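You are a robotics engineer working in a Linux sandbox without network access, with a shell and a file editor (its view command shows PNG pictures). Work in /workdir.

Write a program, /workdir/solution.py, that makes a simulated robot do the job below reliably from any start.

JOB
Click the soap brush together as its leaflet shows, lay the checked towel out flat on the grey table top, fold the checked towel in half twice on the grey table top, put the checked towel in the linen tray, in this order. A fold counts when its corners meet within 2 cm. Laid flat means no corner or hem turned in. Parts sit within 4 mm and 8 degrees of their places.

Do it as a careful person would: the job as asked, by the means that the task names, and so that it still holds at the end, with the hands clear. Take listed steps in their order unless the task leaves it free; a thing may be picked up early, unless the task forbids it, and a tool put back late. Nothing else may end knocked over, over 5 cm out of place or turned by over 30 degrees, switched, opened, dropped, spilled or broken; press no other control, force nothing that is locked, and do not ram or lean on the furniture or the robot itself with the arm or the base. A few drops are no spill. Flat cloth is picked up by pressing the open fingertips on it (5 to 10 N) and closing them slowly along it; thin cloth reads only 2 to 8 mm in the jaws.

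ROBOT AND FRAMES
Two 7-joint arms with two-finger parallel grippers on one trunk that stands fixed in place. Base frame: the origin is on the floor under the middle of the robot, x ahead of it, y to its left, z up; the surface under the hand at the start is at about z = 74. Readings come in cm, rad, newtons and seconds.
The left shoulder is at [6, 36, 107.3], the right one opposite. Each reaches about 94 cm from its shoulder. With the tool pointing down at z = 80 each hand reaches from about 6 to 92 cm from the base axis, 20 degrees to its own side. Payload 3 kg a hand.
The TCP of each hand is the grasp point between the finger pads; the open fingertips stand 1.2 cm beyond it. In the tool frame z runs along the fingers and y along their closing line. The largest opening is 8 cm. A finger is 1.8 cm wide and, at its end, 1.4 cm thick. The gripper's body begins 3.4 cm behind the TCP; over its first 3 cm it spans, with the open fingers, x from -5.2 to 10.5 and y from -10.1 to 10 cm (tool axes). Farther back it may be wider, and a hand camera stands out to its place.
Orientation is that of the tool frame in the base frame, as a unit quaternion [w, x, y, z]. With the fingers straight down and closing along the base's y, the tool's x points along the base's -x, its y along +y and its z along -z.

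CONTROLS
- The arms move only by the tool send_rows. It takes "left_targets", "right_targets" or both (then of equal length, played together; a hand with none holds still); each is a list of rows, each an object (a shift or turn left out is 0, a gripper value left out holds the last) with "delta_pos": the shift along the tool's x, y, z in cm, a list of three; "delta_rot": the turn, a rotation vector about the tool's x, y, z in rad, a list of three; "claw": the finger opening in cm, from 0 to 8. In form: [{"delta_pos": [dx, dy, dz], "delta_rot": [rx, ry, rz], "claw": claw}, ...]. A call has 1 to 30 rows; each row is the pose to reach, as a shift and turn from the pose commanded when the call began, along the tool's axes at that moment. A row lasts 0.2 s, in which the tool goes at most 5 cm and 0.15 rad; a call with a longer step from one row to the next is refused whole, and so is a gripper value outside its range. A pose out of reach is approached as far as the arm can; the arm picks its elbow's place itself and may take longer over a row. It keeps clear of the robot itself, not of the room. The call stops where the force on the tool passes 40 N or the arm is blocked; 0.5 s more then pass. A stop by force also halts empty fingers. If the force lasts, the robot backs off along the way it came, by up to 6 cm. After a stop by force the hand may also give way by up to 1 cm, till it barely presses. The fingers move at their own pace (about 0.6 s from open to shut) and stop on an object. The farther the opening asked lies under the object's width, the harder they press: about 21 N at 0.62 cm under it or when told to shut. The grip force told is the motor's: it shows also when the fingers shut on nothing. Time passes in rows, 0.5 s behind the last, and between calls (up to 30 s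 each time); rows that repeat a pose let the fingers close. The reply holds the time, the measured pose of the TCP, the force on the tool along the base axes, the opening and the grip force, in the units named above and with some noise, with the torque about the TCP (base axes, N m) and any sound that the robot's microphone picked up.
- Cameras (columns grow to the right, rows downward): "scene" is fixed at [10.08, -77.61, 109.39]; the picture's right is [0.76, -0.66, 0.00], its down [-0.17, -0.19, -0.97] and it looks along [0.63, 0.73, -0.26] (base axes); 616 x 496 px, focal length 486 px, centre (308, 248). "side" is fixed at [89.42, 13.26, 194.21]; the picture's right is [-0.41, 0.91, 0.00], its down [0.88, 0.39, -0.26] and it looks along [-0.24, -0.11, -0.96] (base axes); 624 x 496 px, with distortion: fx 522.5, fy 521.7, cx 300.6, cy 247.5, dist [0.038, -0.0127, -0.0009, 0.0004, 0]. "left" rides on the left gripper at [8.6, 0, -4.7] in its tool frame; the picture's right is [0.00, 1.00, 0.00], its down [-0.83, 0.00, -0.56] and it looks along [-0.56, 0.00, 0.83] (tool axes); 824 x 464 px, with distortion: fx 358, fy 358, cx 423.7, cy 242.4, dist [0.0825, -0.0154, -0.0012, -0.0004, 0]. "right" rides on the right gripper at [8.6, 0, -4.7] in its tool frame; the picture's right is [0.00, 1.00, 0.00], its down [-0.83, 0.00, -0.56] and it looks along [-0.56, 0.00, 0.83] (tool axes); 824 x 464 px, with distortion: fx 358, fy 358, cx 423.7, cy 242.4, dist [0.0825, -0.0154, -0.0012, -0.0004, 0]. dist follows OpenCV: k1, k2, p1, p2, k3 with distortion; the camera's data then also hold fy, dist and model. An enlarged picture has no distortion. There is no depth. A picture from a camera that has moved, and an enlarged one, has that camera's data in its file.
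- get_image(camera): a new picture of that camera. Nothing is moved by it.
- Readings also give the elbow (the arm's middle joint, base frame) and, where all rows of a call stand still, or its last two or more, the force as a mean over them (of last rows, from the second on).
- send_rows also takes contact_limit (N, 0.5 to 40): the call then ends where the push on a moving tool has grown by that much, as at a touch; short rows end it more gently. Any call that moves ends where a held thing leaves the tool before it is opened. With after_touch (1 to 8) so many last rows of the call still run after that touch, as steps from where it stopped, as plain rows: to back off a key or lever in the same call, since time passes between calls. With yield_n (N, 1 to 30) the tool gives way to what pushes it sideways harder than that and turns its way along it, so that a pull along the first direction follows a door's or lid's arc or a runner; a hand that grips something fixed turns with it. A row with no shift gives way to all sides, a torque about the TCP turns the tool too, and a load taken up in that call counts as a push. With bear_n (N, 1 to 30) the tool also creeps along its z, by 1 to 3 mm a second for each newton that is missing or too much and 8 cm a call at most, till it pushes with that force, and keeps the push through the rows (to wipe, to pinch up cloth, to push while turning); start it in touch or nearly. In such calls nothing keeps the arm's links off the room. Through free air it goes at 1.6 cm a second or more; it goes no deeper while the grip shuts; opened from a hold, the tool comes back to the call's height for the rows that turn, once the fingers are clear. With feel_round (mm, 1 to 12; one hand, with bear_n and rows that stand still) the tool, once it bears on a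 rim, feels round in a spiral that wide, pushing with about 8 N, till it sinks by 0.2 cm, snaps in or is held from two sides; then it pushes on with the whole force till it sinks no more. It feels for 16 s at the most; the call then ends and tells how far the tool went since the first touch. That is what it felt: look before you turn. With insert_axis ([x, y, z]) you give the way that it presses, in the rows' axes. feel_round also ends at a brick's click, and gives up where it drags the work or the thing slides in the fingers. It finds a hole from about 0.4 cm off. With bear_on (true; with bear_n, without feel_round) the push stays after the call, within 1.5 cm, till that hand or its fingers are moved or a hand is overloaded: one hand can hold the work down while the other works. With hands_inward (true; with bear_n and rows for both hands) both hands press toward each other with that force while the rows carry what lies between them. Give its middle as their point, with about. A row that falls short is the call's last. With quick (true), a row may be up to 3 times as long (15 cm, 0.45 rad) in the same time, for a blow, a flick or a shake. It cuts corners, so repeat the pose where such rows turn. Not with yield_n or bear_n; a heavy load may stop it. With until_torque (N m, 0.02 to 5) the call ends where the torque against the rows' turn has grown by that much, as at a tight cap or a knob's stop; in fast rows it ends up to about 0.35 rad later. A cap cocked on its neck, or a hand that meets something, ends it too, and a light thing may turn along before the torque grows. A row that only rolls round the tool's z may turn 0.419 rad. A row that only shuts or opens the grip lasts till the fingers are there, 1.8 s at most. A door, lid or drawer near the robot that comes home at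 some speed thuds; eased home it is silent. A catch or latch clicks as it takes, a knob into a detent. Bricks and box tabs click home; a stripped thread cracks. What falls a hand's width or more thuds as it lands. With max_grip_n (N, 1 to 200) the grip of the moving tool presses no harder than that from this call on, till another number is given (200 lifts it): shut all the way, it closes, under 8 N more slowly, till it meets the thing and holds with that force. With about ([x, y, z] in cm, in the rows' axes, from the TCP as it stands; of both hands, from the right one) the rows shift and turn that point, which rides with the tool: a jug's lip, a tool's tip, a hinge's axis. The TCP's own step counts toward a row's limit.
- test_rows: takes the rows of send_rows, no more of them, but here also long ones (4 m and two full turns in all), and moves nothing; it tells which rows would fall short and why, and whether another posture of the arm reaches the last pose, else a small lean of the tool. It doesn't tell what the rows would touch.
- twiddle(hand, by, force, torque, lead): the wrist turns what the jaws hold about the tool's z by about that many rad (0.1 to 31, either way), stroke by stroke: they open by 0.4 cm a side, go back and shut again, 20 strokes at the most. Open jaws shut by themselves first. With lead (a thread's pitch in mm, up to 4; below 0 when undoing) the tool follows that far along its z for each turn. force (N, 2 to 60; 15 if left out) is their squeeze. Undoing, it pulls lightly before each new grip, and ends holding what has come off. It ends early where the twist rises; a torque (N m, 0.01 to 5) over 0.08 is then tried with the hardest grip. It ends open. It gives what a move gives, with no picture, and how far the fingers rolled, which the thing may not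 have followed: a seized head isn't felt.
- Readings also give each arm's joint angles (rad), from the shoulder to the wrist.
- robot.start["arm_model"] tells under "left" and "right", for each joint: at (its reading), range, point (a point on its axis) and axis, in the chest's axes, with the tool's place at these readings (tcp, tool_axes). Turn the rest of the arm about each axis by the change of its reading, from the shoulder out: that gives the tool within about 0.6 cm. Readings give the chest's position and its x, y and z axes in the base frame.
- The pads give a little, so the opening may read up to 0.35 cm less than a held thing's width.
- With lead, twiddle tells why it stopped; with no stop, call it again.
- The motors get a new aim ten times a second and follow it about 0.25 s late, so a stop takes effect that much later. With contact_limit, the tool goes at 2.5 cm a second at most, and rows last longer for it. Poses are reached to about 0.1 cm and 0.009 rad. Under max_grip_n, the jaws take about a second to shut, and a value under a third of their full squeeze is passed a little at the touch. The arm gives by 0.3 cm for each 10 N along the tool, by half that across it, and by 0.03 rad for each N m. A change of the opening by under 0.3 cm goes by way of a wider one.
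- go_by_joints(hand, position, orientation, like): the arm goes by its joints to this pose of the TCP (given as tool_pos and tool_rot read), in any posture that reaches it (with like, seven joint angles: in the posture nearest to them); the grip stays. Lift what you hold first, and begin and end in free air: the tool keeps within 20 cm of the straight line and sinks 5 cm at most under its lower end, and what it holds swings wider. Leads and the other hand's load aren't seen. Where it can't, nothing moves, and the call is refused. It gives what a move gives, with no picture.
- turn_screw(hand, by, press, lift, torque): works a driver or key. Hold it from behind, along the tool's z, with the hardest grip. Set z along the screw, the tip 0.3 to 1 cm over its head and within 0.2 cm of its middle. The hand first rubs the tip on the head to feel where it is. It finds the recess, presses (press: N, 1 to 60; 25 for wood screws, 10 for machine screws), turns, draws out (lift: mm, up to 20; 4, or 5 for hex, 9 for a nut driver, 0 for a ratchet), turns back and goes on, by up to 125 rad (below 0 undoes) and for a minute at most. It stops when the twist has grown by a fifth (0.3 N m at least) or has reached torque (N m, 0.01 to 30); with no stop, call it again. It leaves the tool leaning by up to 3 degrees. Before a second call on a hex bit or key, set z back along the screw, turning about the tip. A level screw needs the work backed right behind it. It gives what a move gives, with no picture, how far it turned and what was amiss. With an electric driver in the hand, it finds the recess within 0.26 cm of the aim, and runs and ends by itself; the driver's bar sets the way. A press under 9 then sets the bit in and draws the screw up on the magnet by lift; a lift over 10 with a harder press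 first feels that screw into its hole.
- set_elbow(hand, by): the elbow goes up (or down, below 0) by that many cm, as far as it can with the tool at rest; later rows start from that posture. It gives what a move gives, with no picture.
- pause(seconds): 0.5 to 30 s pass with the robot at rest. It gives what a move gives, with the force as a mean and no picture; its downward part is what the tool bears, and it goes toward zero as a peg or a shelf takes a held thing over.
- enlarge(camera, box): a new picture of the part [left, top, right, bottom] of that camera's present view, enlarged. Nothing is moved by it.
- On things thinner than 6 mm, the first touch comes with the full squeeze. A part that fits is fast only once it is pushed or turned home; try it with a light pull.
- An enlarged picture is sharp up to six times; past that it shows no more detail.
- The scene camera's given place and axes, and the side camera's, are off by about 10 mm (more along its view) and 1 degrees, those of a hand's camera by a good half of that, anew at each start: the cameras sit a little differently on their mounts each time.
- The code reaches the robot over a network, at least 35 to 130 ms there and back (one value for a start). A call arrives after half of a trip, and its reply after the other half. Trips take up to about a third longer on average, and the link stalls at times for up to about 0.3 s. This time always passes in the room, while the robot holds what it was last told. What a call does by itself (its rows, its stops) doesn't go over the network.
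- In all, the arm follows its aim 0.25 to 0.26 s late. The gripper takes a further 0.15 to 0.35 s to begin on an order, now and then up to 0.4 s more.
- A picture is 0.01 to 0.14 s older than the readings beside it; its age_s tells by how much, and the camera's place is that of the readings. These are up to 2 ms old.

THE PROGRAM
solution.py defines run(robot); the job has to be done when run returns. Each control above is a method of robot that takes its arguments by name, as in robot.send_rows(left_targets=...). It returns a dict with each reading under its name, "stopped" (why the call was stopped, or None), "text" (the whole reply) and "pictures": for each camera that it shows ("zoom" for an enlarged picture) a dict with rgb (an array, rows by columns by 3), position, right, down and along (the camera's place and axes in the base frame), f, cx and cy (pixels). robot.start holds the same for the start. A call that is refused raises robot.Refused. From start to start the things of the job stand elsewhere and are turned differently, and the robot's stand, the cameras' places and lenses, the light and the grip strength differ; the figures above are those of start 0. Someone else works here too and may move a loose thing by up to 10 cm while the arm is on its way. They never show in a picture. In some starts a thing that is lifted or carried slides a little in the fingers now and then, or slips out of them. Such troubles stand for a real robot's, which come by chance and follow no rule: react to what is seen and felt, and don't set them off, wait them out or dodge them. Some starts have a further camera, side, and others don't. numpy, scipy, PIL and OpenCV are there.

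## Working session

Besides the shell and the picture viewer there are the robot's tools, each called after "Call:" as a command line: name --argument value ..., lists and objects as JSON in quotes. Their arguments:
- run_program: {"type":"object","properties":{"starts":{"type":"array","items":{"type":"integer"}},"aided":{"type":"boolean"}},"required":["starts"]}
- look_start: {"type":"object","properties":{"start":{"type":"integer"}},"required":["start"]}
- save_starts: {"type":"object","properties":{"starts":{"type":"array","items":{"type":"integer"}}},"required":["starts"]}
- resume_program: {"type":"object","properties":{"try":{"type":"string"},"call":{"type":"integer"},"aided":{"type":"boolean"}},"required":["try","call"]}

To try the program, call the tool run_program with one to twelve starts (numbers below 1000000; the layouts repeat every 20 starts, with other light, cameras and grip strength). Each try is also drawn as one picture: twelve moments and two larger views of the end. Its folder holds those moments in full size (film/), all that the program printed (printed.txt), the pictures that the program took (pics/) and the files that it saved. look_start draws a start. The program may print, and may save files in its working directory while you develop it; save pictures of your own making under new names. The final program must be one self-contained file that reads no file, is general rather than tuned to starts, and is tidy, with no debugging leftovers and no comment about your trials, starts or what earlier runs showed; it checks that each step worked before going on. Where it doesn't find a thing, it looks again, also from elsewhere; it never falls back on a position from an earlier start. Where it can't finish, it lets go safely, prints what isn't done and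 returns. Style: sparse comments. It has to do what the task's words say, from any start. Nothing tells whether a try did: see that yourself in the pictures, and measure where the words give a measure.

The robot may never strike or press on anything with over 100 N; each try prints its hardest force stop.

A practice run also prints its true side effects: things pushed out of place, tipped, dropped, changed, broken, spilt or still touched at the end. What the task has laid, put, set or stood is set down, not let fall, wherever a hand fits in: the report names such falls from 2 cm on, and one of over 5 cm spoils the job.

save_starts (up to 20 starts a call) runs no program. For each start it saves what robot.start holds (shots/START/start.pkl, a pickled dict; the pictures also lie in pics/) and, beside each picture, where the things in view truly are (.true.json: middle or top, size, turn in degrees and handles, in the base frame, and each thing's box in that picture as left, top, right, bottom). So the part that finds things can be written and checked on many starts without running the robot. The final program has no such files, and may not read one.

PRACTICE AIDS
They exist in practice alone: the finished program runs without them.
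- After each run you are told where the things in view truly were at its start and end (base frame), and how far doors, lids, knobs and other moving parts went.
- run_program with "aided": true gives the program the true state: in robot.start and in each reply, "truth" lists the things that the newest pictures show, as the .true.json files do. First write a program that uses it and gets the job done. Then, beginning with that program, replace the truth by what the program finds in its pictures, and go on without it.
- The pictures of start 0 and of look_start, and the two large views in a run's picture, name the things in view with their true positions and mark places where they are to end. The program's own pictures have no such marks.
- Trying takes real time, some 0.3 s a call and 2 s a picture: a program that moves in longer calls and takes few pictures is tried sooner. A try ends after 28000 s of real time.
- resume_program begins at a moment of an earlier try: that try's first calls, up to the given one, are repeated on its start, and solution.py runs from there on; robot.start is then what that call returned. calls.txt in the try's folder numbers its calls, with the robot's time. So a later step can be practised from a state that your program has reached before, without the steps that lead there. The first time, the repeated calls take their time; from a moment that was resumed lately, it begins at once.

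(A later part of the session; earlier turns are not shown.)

```bash
cd /workdir && cat src/f_brush.py
```

```text
class Brush:
    """Clicks the brush together in its dish, with the left hand."""

    HAND = "left"
    YAWS = np.arange(-1.6, 1.61, 0.2)

    def __init__(self, arms, eyes, site):
        self.arms, self.eyes, self.site = arms, eyes, site
        self.stack = [DISH]
        self.yaw = self.pitch = 0.0

    def top(self):
        return max(part.seat + part.height for part in self.stack)

    def note(self, part, place):
        self.site.posts[part] = (place[:2], part.radius, self.top() if part is DISH else part.height)

    def take_stock(self, views):
        """Notes where the dish, the loose parts and the heap of cloth lie."""
        site = self.site
        site.posts = {}
        for part in (DISH, CHAMBER, TOP, SEAL, HEAD):
            views = [site.screen(view) for view in views]
            if part is HEAD:
                cloth = Cloth(Plan(views[-1], (site.front + 22, site.left - 50), (22, 30), TABLE + 1, 0.15))
                places = cloth.plan.xy[::16, ::16][closed(cloth.stripes & cloth.mask, 18)[::16, ::16]]
                site.posts.update({("cloth", k): (place, 1.8, 3.0) for k, place in enumerate(places)})
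            place = None if part in self.stack[1:] else find_part(views, part, site)
            if place is not None:
                self.note(part, place)

    def place_of(self, part):
        """Where the part lies; if that isn't known, looks over the table from several sides."""
        for shift in (0, -14, 8):
            if part in self.site.posts:
                break
            views = []
            self.arms.go(self.HAND, self.arms.leaned(self.HAND, self.arms.pos(self.HAND) + [-4, 0, 12], down()), claw=8)
            for left, yaw in ((-16, 0.5), (-34, -0.5)):
                middle = at((self.site.front + 20, self.site.left + left + shift), TABLE)
                self.arms.go(self.HAND, self.eyes.pose_for(self.HAND, middle, 46, yaw + shift / 30), hold=1)
                views.append(self.eyes.look(self.HAND))
            self.take_stock(views)
        if part not in self.site.posts:
            raise Failed(f"the {part.name} does not stand on the table")
        return self.site.posts[part][0]

    def pose(self, place, height, yaw=None):
        """The pose with the fingertips at this height over the table."""
        rotation = down(self.yaw if yaw is None else yaw, self.pitch)
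        return at(place, TABLE + height + 0.6 * abs(math.sin(self.pitch))) - TIP * rotation[:, 2], rotation

    def go(self, *stops, **options):
        return self.arms.go(self.HAND, *(self.pose(*stop) for stop in stops), **options)

    def tips(self):
        position, rotation = self.arms.pose(self.HAND)
        return position + TIP * rotation[:, 2] - (TABLE + 0.6 * abs(math.sin(self.pitch))) * UP

    def choose(self, *grips):
        """Sets the least pitch that reaches every grip (place, height, opening, yaws, things meant); gives their yaws."""
        for self.pitch in np.arange(0, 0.7, 0.04):
            options = [[(min(self.site.room_for(*self.pose(place, height, yaw), opening, meant), 1.5) - 0.3 * abs(yaw), yaw)
                        for yaw in yaws if self.arms.slack(self.HAND, *self.pose(place, height, yaw)) > 1.2
                        and abs(self.arms.wrist(self.HAND, place, yaw)) < WRIST_PLAY]
                       for place, height, opening, yaws, meant in grips]
            if all(options):
                return [max(o)[1] for o in options]
        raise Failed("a part of the brush is out of reach")

    def hover(self, place, height, yaw, **options):
        """Goes over everything else to a place."""
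        arms, now = self.arms, self.tips()
        line = np.linspace(at(now, TABLE), at(place, TABLE), 12)
        passed = [top for middle, radius, top in self.site.posts.values()
                  if np.linalg.norm(line[:, :2] - middle, axis=1).min() < radius + 7]
        over = max(height, max(passed, default=0) + 2.0)
        up = arms.leaned(self.HAND, arms.pos(self.HAND) + max(0, over - now[2]) * UP, arms.rot(self.HAND), 0.5)
        self.yaw = yaw
        return arms.go(self.HAND, up, self.pose(place, over), self.pose(place, height), hold=1, **options)

    def look(self, place, height):
        return self.eyes.look(self.HAND, at(place, TABLE) + lattice((-6, 6), (-6, 6), (0, height)))

    def sight(self, view, part, place, lift):
        """The exact place of a part that was expected here."""
        foot, score = part.fit(view, at(place, TABLE + lift))
        DEBUG_PRINT("sight", part.name, foot[:2], foot[:2] - place, round(score, 2))
        if score < 0.55:
            self.site.posts.pop(DISH if part in self.stack else part, None)
            raise Lost(f"the {part.name} is not where it was")
        return foot[:2]

    def sight_stack(self, view):
        part = [p for p in self.stack if p is not SEAL][-1]
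        place = self.sight(view, part, self.site.posts[DISH][0], part.seat)
        self.note(DISH, place)
        return place

    def holds(self, part):
        return abs(self.arms.width(self.HAND) - part.width) < 0.5

    def fetch(self, part):
        """Closes the fingers on a loose part; returns where they did, and the yaw for putting it on."""
        self.place_of(DISH)
        place, opening = self.place_of(part), min(8.0, 2 * part.radius + 2.2)
        put = (self.place_of(DISH), part.seat + part.grip, opening, self.YAWS, (DISH, part))
        yaw, put_yaw = self.choose((place, max(part.grip, 0), opening, self.YAWS, (part, "rest")), put)
        for _ in range(3):
            self.hover(place, part.height + 5, yaw, claw=opening)
            view, pitch = self.look(place, part.height), self.pitch
            rest = find_rest(view, place) if part is SEAL else None
            self.site.rest = rest or self.site.rest
            lift = REST_HEIGHT if rest else 0.0
            place = self.sight(view, part, place, lift)
            self.note(part, place)
            yaw, put_yaw = self.choose((place, max(lift + part.grip, 0), opening, [rest[1]] if rest else self.YAWS, (part,)), put)
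            if abs(yaw - self.yaw) < 0.7 and abs(pitch - self.pitch) < 0.1:
                break
        self.yaw = yaw
        self.go((place, lift + part.height + 0.8))
        self.go((place, lift + part.grip), contact_limit=4)
        height = self.tips()[2]
        foot, score = part.fit(self.look(place, part.height), at(place, TABLE + lift))
        DEBUG_PRINT("before grip", part.name, foot[:2] - place, round(score, 2), height)
        if score > 0.4 and dist(foot[:2], place) < 0.7 and height < max(lift + part.grip, 0) + 0.35:
            self.arms.grip([self.HAND], 0, max_grip_n=200)
            if self.holds(part):
                return (self.tips()[:2], height, yaw), put_yaw
        self.arms.grip([self.HAND], opening)
        raise Lost(f"the {part.name} was missed")

    def put_on(self, part, home, yaw):
        """Carries the held part over the stack and lowers it till it sits."""
        arms = self.arms
        offset = frame(self.yaw).T @ (self.site.posts.pop(part)[0] - home[0])
        place = self.site.posts[DISH][0]
        self.hover(place, max(self.top() + 5, part.grip + 6.2), yaw, speed=15)
        if not self.holds(part):
            raise Lost(f"the {part.name} slipped out")
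        view = self.look(place, self.top())
        view.hide(part.points * [1.1, 1.1, 1] + at(self.tips(), TABLE + self.tips()[2] - part.grip - 0.5))
        aim = self.sight_stack(view) - frame(yaw) @ offset
        self.go((aim, self.top() + max(part.grip, 0) + 1.8), speed=10)
        arms.heard = ""
        self.go((aim, part.seat + part.grip - 0.5), speed=2, contact_limit=3)
        DEBUG_PRINT("touch", part.name, self.tips() - at(aim, part.seat + part.grip), arms.heard)
        if not self.holds(part):
            raise Lost(f"the {part.name} slipped out")
        if part.clicks and "snap" not in arms.heard:
            arms.grip([self.HAND], *[None] * 5, bear_n=16, feel_round=4)
            DEBUG_PRINT("felt", part.name, self.tips() - at(aim, part.seat + part.grip), arms.heard)
            if "snap" not in arms.heard:
                raise Lost(f"the {part.name} did not click")
        if part is SEAL:
            self.go((aim, self.tips()[2] + 0.15))
            arms.grip([self.HAND], 3.0, 3.6, 4.2, 4.9)
            self.go((aim, part.seat + 0.4), contact_limit=3)
        arms.grip([self.HAND], min(8.0, 2 * part.radius + 1.5))

    def put_back(self, part, home):
        place, height, yaw = home
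        self.hover(place, max(self.top() + 2, 6.2) + part.grip, yaw, speed=15)
        self.go((place, height + 2))
        self.go((place, height - 0.3), contact_limit=3)
        self.note(part, place)

    def work_seal_down(self):
        """Presses the seal down round the boss; where it hangs on the boss's edge, wipes it off with one finger."""
        boss = HEAD.seat + HEAD.height
        for swing in (0, -1.2, 0.6, -0.6, 1.2, 0):
            place = self.site.posts[DISH][0]
            yaw, = self.choose((place, SEAL.seat, 4.0, swing * np.linspace(0.5, 1, 2), (DISH,)))
            self.hover(place, boss + 5, yaw, claw=3.95)
            view = self.look(place, boss)
            place = self.sight_stack(view)
            ring = np.vstack([circle(2.15, z) for z in (SEAL.seat + 0.3, boss - 0.5, boss + 0.2)]) + at(place, TABLE)
            light = view.sample(ring)[0][:, 0]
            DEBUG_PRINT("dark", np.mean((light < light.max() - 1.2).reshape(3, -1), 1))
            self.go((place, boss + 1.2), speed=10)
            self.go((place, SEAL.seat - 0.3), speed=2, contact_limit=4)
            DEBUG_PRINT("tamp", self.tips() - at(place, SEAL.seat))
            if self.tips()[2] < SEAL.seat + SEAL.height + 0.2:
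                return
            middle = place + 4.7 * left_of(heading(yaw))
            self.go((place, boss + 1.5), (middle, boss + 1.5), claw=8, speed=8, hold=2)
            self.go((middle, boss + 0.15), contact_limit=3)
            height = self.tips()[2]
            self.go(*((middle + min(1.0, a / 3) * heading(a), height) for a in np.arange(1, 10, 0.6)), (middle, height), speed=4)

    def mount(self, part):
        for _ in range(8):
            home = None
            try:
                home, yaw = self.fetch(part)
                self.put_on(part, home, yaw)
                if part is SEAL:
                    self.work_seal_down()
            except Lost as e:
                DEBUG_PRINT("LOST", e)
                if home and self.holds(part):
                    self.put_back(part, home)
                self.arms.grip([self.HAND], min(8.0, 2 * part.radius + 1.5))
                if not home:
                    continue
            if self.sits(part):
                self.stack.append(part)
                self.site.posts.pop(part, None)
                self.note(DISH, self.site.posts[DISH][0])
                return
        raise Failed(f"the {part.name} could not be put on")

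    def sits(self, part):
        """Whether the part shows in its place on the stack."""
        place, top = self.place_of(DISH), max(self.top(), part.seat + part.height)
        yaw, = self.choose((place, top, 8.0, self.YAWS, (DISH,)))
        self.hover(place, top + 5, yaw, claw=8)
        view = self.look(place, top)
        if part is SEAL:
            foot = HEAD.fit(view, at(place, TABLE + HEAD.seat))[0]
            ring = circle(2.17, SEAL.seat + 0.3)
            ring = ring[ring @ unit((view.eye - foot) * [1, 1, 0]) > -0.3] + at(foot, TABLE)
            white = view.sample(circle(1.45, HEAD.height) + foot)[0][:, 0]
            DEBUG_PRINT("sits seal", white.max(), white.min(), view.sample(ring)[0][:, 0].max())
            return white.min() > white.max() - 0.6 and view.sample(ring)[0][:, 0].max() < white.max() - 0.9
        foot, score = part.fit(view, at(place, TABLE + part.seat))
        DEBUG_PRINT("sits", part.name, foot[:2] - place, score)
        return score > 0.55 and dist(foot[:2], place) < 0.6

    def assemble(self, views):
        self.take_stock(views)
        self.arms.go("right", (np.array([38, -46, TABLE + 36]), down()))
        for part in PARTS[1:]:
            self.mount(part)
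```

```bash
cd /workdir && cat src/g_towel.py
```

```text
class Towel:
    """Lays the towel out, folds it and puts it in the tray."""

    def __init__(self, arms, eyes, site):
        self.arms, self.eyes, self.site = arms, eyes, site
        self.twist = {}
        self.depth = 4.5
        self.choose_room()

    def choose_room(self):
        """Finds where the flat towel has most room, not far from the tray and the table's front edge."""
        site = self.site
        share = np.linspace(-0.5, 0.5, 13)
        rim = np.vstack([lattice((-0.5, 0.5), share, (0,)), lattice(share, (-0.5, 0.5), (0,))]) * [SHORT, LONG, 0]
        places = lattice(site.front + SHORT / 2 + np.arange(1, 5, 0.5),
                         site.tray[0][1] + TRAY_HALF[1] + LONG / 2 + np.arange(0, 8, 0.5), (TABLE,))
        best = -math.inf
        for angle in np.linspace(-0.08, 0.08, 9):
            points = places[:, None] + rim @ turn([0, 0, angle]).T
            margins = np.minimum(site.gaps(points), points[..., 0] - site.front)
            elbow_room = site.gaps(points + 6 * UP, but=("tray",))
            score = -(np.exp(-margins) + np.exp(-elbow_room / 3)).sum(1) - 0.2 * places[:, :2].sum(1) - 100 * angle ** 2
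            if score.max() > best:
                best, self.room, self.angle = score.max(), places[score.argmax(), :2], angle

    def spot(self, ahead, left):
        """A place given from the middle of the room chosen for the towel."""
        return self.room + frame(self.angle) @ [ahead, left]

    def see(self, hand, middle, half, z=0.15):
        z += TABLE
        view = self.eyes.look(hand, at(middle, z) + lattice((-half[0], half[0]), (-half[1], half[1]), (0,)))
        plan = Plan(self.site.screen(view), middle, half, z)
        plan.seen &= self.site.on_table(plan.xy)
        return Cloth(plan)

    def lookout(self, hand, middle, distance=46):
        return self.eyes.pose_for(hand, at(middle, TABLE), distance)

    def aside(self, hand):
        return np.array([38, SIDE[hand] * max(46, SIDE[hand] * self.room[1] + 46), TABLE + 36]), down()

    def overview(self, middle, half=(22, 31), distance=48, z=0.15):
        """With empty hands, looks down on the table from the right one."""
        low = [h for h in HANDS if self.arms.pos(h)[2] < TABLE + 14]
        self.arms.move(self.rise(low, 12), {"left": self.aside("left"), "right": self.lookout("right", middle, distance)},
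                       hold=1)
        self.arms.grip(["right"], 8)
        return self.see("right", middle, half, z)

    def rise(self, hands, by):
        return {h: self.arms.leaned(h, self.arms.pos(h) + by * UP, self.arms.rot(h), 0.8) for h in hands}

    def holding(self, hand, place, height, inward, but=()):
        """The pose in which a hand holds its pinch so that the cloth leaves it at the given bearing."""
        for extra in np.arange(0, 20, 0.5):
            point = at(place, TABLE + height + extra)
            rotation = self.arms.leaned(hand, point + TIP * UP, down(inward + self.twist[hand]), 1.2)[1]
            position = point - TIP * rotation[:, 2]
            if self.site.room_for(position, rotation, 4, but) > 0.5:
                break
        return position, rotation

    def carry(self, *legs, **options):
        stopped = self.arms.move(*legs, **options)
        if any(self.arms.width(h) < 0.08 for h in self.twist) or (stopped and "contact_limit" not in options):
            raise Lost(stopped or "the towel slipped out")
        return stopped

    def stance(self, hand, place, inward, along, opening, swing=0.0):
        """The best pose for a pinch that closes along or across the inward bearing, and its yaw from that."""
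        options = []
        for twist in (-math.pi / 2, math.pi / 2) if along else (0, math.pi):
            wrist = [abs(self.arms.wrist(hand, place, inward + twist + s)) for s in (0, swing)]
            for pitch in np.arange(-0.8, 0.81, 0.05) if wrist[0] < WRIST_PLAY else ():
                rotation = down(inward + twist, pitch)
                position = at(place, TABLE + 0.9 * abs(math.sin(pitch))) - TIP * rotation[:, 2]
                if self.arms.slack(hand, position + 2 * UP, rotation) > 0.8:
                    room = self.site.room_for(position, rotation, opening)
                    if room > 0.3:
                        cost = 3 * abs(pitch) + 0.05 * sum(w ** 3 for w in wrist) + max(0, 1.2 - room)
                        options.append((cost, position, rotation, twist))
        return min(options, key=lambda o: o[0])[1:] + (opening,) if options else None

    def corner_stance(self, hand, corner, later, along=False):
        """A pinch at a corner, closing along its bisector or across it; the other way if that can't be reached."""
        inward = bearing(corner.inward)
        for way in (along, not along):
            depth, opening = (self.depth, 5.0) if way else (2.8, 5.5)
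            stance = self.stance(hand, corner.place + depth * corner.inward, inward, way, opening, later - inward)
            if stance:
                return stance
        return None

    def pinch(self, stances, clear=1.6, press=8.0, ease=0.0):
        """Presses the open fingertips on the cloth and shuts them; two hands first ease toward each other."""
        arms = self.arms
        if not all(stances.values()):
            raise Lost("no room for the hand")
        openings = {h: s[3] for h, s in stances.items()}
        arms.move({h: arms.leaned(h, s[0] + 12 * UP, s[1], 0.8) for h, s in stances.items()},
                  {h: arms.leaned(h, s[0] + clear * UP, s[1], 0.3) for h, s in stances.items()}, claw=openings)
        arms.move({h: (s[0] + 0.5 * UP, s[1]) for h, s in stances.items()}, contact_limit=4)
        if any(dist(arms.pos(h), s[0]) > max(2.2, clear / 2) for h, s in stances.items()):
            raise Lost("the hand did not get down to the towel")
        toward = {h: unit((arms.pos(OTHER[h]) - arms.pos(h)) * [1, 1, 0]) * ease for h in stances}
        shares = [(0, 1), (0, 1)] + [(0.5, 1), (1, 1)] * (ease > 0) + [(1, 0), (1, 0)]
        arms.send({h: [(arms.pos(h) + k * toward[h], arms.rot(h), w * openings[h]) for k, w in shares] for h in stances},
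                  bear_n=press, max_grip_n=25)
        arms.move(self.rise(stances, 0.4), claw=dict.fromkeys(stances, 0), hold=2, max_grip_n=200)
        self.twist.update({h: s[2] for h, s in stances.items()})
        if any(arms.width(h) < 0.1 for h in stances):
            raise Lost("the pinch came up empty")

    def release(self, hands, opening=4.0):
        self.arms.grip(hands, opening)
        for hand in hands:
            self.twist.pop(hand, None)

    def let_go(self):
        """Sets down whatever is still held, within the towel's room."""
        arms = self.arms
        held = [h for h in self.twist if arms.width(h) > 0.08 and arms.pos(h)[2] > TABLE + 5]
        if held:
            high = max(arms.pos(h)[2] for h in held) - TABLE
            free = [h for h in HANDS if h not in held]
            over, low = ({h: self.holding(h, self.spot(-2, SIDE[h] * (13 if len(held) == 2 else 6)), z,
                                          -SIDE[h] * math.pi / 2) for h in held} for z in (max(high, 20), 3))
            arms.move(self.rise(free, 10), {h: self.aside(h) for h in free}, over, low)
        self.release(HANDS, 5.0)

    def hang_length(self):
        """How far the towel hangs below the right hand, seen from the side by the left one."""
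        view = self.site.screen(self.eyes.look("left"))
        top = self.arms.pos("right") + TIP * self.arms.rot("right")[:, 2]
        across = unit(np.cross(top - view.eye, UP))
        drop, aside = np.mgrid[15:60:0.15, -15:15:0.15]
        uv = view.pixels(top - drop[..., None] * UP + aside[..., None] * across).astype(np.float32)
        seen = cv2.remap(view.clear, uv, None, cv2.INTER_NEAREST) > 0
        _, green, warm = tones(cv2.remap(view.rgb, uv, None, cv2.INTER_LINEAR))
        stripes = opened(seen & (green - np.percentile(green[seen], 25) > 0.05)
                         & (warm - np.median(warm[seen]) < 0.2), 1)
        pieces = blobs(closed(stripes, 12), 800)
        return drop[pieces[0]].max() + 1.0 if pieces else 25.0

    def trail(self):
        """Lets the towel hang from the right hand and draws its lowest corner out on the table."""
        start = self.spot(-2, 15)
        watch = (at(start + [-8, 36], TABLE + 30), down(-1.35, 0.75))
        self.carry(self.rise(["right"], 15), {"right": self.holding("right", start, 55, math.pi / 2), "left": watch},
                   claw={"left": 8}, hold=2)
        length = self.hang_length()
        by_corner = length > 49
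        path = [(0, length + 1), (9, length - 4), (24, length - 16), (38, length - 27) if by_corner else (34, 4)]
        legs = [{"right": self.holding("right", self.spot(-2, 15 - run), height, math.pi / 2)} for run, height in path]
        legs[-1]["left"] = self.lookout("left", self.spot(-2, 12), 40)
        self.carry(*legs, speed=18)
        cloth = self.see("left", self.spot(-2, 6), (17, 22))
        tail = max(cloth.corners(), key=lambda c: c.place[1] - 4 * c.flaw, default=None)
        if tail is None:
            raise Lost("no corner trails on the table")
        return tail, by_corner

    def span(self):
        return dist(*(self.arms.pos(h) + TIP * self.arms.rot(h)[:, 2] for h in HANDS))

    def stretch(self, most):
        """Draws the hands apart until the cloth between them is taut; returns their distance."""
        arms = self.arms
        step = unit(arms.pos("left") - arms.pos("right")) * (most - self.span()) / 2
        self.carry({h: arms.leaned(h, arms.pos(h) + SIDE[h] * step, arms.rot(h), 0.5) for h in HANDS}, contact_limit=2.0)
        return self.span()

    def both(self, ahead, span, height, slant=0.0, left=0.0):
        """Poses for both hands abreast; the slant turns their pinches toward cloth that lies ahead."""
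        return {h: self.holding(h, self.spot(ahead, left + SIDE[h] * span / 2), height,
                                self.angle - SIDE[h] * (math.pi / 2 - slant)) for h in HANDS}

    def open_diagonal(self):
        """With opposite corners in hand, draws the other two out on the table and frees the right hand."""
        self.carry(self.rise(["left"], 8), self.both(9, 38, 31))
        span = self.stretch(56) - 1.0
        self.carry(*(self.both(ahead, span, height, left=-1.5) for ahead, height in ((14, 29), (7, 24), (-13, 5))), speed=18)
        self.release(["right"])
        self.carry(self.rise(["right"], 10), {"right": self.lookout("right", self.spot(2, -6), 42)})
        cloth = self.see("right", self.spot(0, 0), (20, 28))
        tip = min(cloth.corners(), key=lambda c: dist(c.place, self.spot(12, -11)) + 6 * c.flaw, default=None)
        if tip is None:
            raise Lost("no third corner shows")
        return tip

    def lay(self, way):
        """Lifts the towel by two neighbouring corners and lays it out, moving ahead (1) or back (-1)."""
        slant, span = -way * math.pi / 4, np.clip(self.span() - 2, 24, 36)
        self.carry(self.rise(HANDS, 8), self.both(-way * 4, span, 40, slant), self.both(-way * 13, span, 40, slant))
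        span = self.stretch(46) - 0.8
        path = [(-19, 34), (-16, 29), (-10, 25), (0, 15), (9, 6), (12.5, 3.5)]
        self.carry(*(self.both(way * ahead, span, height, slant) for ahead, height in path), speed=16)
        self.smooth_out(slant)

    def smooth_out(self, slant, back=2.0, out=6.0, roll=0.15):
        """Sets the held corners down tips outward and wipes them straight with the outer fingers."""
        arms = self.arms
        inward = {h: at(heading(self.angle - SIDE[h] * (math.pi / 2 - slant)), 0) for h in HANDS}
        poses = {}
        for hand in HANDS:
            tips = arms.pos(hand) + TIP * arms.rot(hand)[:, 2]
            rotation = turn(roll * np.cross(inward[hand], UP)) @ down(bearing(inward[hand]) + self.twist[hand])
            poses[hand] = (at(tips + back * inward[hand], TABLE + 0.7) - TIP * rotation[:, 2], rotation)
        arms.move(poses, speed=6)
        arms.grip(HANDS, 0, 0, 2, bear_n=3)
        self.twist.clear()
        arms.move({h: arms.pos(h) - out * inward[h] for h in HANDS}, speed=6, bear_n=3)

    def unravel(self, cloth):
        """From any heap, works its way to two neighbouring corners and lays the towel out."""
        stance = None
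        for corner in sorted(cloth.corners(), key=lambda c: c.flaw):
            stance = stance or self.corner_stance("right", corner, math.pi / 2)
        self.pinch({"right": stance or self.stance("right", cloth.middle, 0, False, 6.0)}, clear=4)
        for attempt in range(3):
            tail, by_corner = self.trail()
            if by_corner or attempt == 2:
                break
            self.release(["right"])
            self.arms.move({**self.rise(["right"], 10), "left": self.aside("left")})
            self.pinch({"right": self.corner_stance("right", tail, math.pi / 2)})
        self.pinch({"left": self.corner_stance("left", tail, -math.pi / 2)})
        self.pinch({"right": self.corner_stance("right", self.open_diagonal(), 0.75 * math.pi)})
        self.lay(1)

    def lay_again(self, corners, way):
        self.pinch({h: self.corner_stance(h, c, bearing(c.inward), True) for h, c in zip(HANDS, corners)}, ease=1.6)
        self.lay(way)

    def fold_lengthwise(self, sheet):
        """Lifts the towel by the middle of its short hems, so that it hangs double, and lays it down."""
        a, b, c, d = sheet.corners
        places = {"left": (a + b) / 2 - 2.2 * sheet.left, "right": (c + d) / 2 + 2.2 * sheet.left}
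        self.pinch({h: self.stance(h, p - 0.45 * sheet.ahead, bearing(-SIDE[h] * sheet.left), False, 5.0)
                    for h, p in places.items()})
        span = self.span()
        path = [(-2, 17), (-14, 17), (-12, 14.5), (-6, 12), (2, 5), (5, 1.5)]
        self.carry(self.rise(HANDS, 12), *(self.both(ahead, span, height) for ahead, height in path), speed=15)
        self.release(HANDS)

    def fold_across(self, strip):
        """Lifts the doubled towel by its middle and lays it down with the crease toward the tray."""
        hand, inward = "right", self.angle + math.pi / 2
        place = strip.middle + 0.35 * strip.left - 0.5 * strip.ahead
        self.pinch({hand: self.stance(hand, place, bearing(strip.left), True, 8.0)}, clear=2.2, press=10)
        path = [(2, 24), (14, 24), (12, 21), (5, 18), (-8, 6), (-12, 2)]
        self.carry(self.rise([hand], 18), *({hand: self.holding(hand, self.spot(-3, left), height, inward)}
                                            for left, height in path), speed=15)
        self.release([hand], 5.0)

    def put_in_tray(self, pack):
        """Carries the folded towel by its crease and lays it into the tray, moving toward the robot."""
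        hand, inward = "right", bearing(pack.left)
        place = pack.corners[2:].mean(0) + 4.8 * pack.left
        middle, angle = self.site.tray
        self.pinch({hand: self.stance(hand, place, inward, True, 8.0, angle - inward + 0.6)}, clear=3, press=10)
        lift = [(place + 4 * pack.left, 6, inward), (place + 14 * pack.left, 17, inward), (place + 12 * pack.left, 23, inward),
                (middle + 12 * heading(angle), 23, angle)]
        self.carry(*({hand: self.holding(hand, *stop)} for stop in lift), speed=15, hold=3)
        path = [(12, 18), (9, 14.5), (0, 6.5), (-4, 2.6)]
        self.carry(*({hand: self.holding(hand, middle + ahead * heading(angle), height, angle, ("tray",))}
                     for ahead, height in path), speed=12)
        self.release([hand], 7.0)
```

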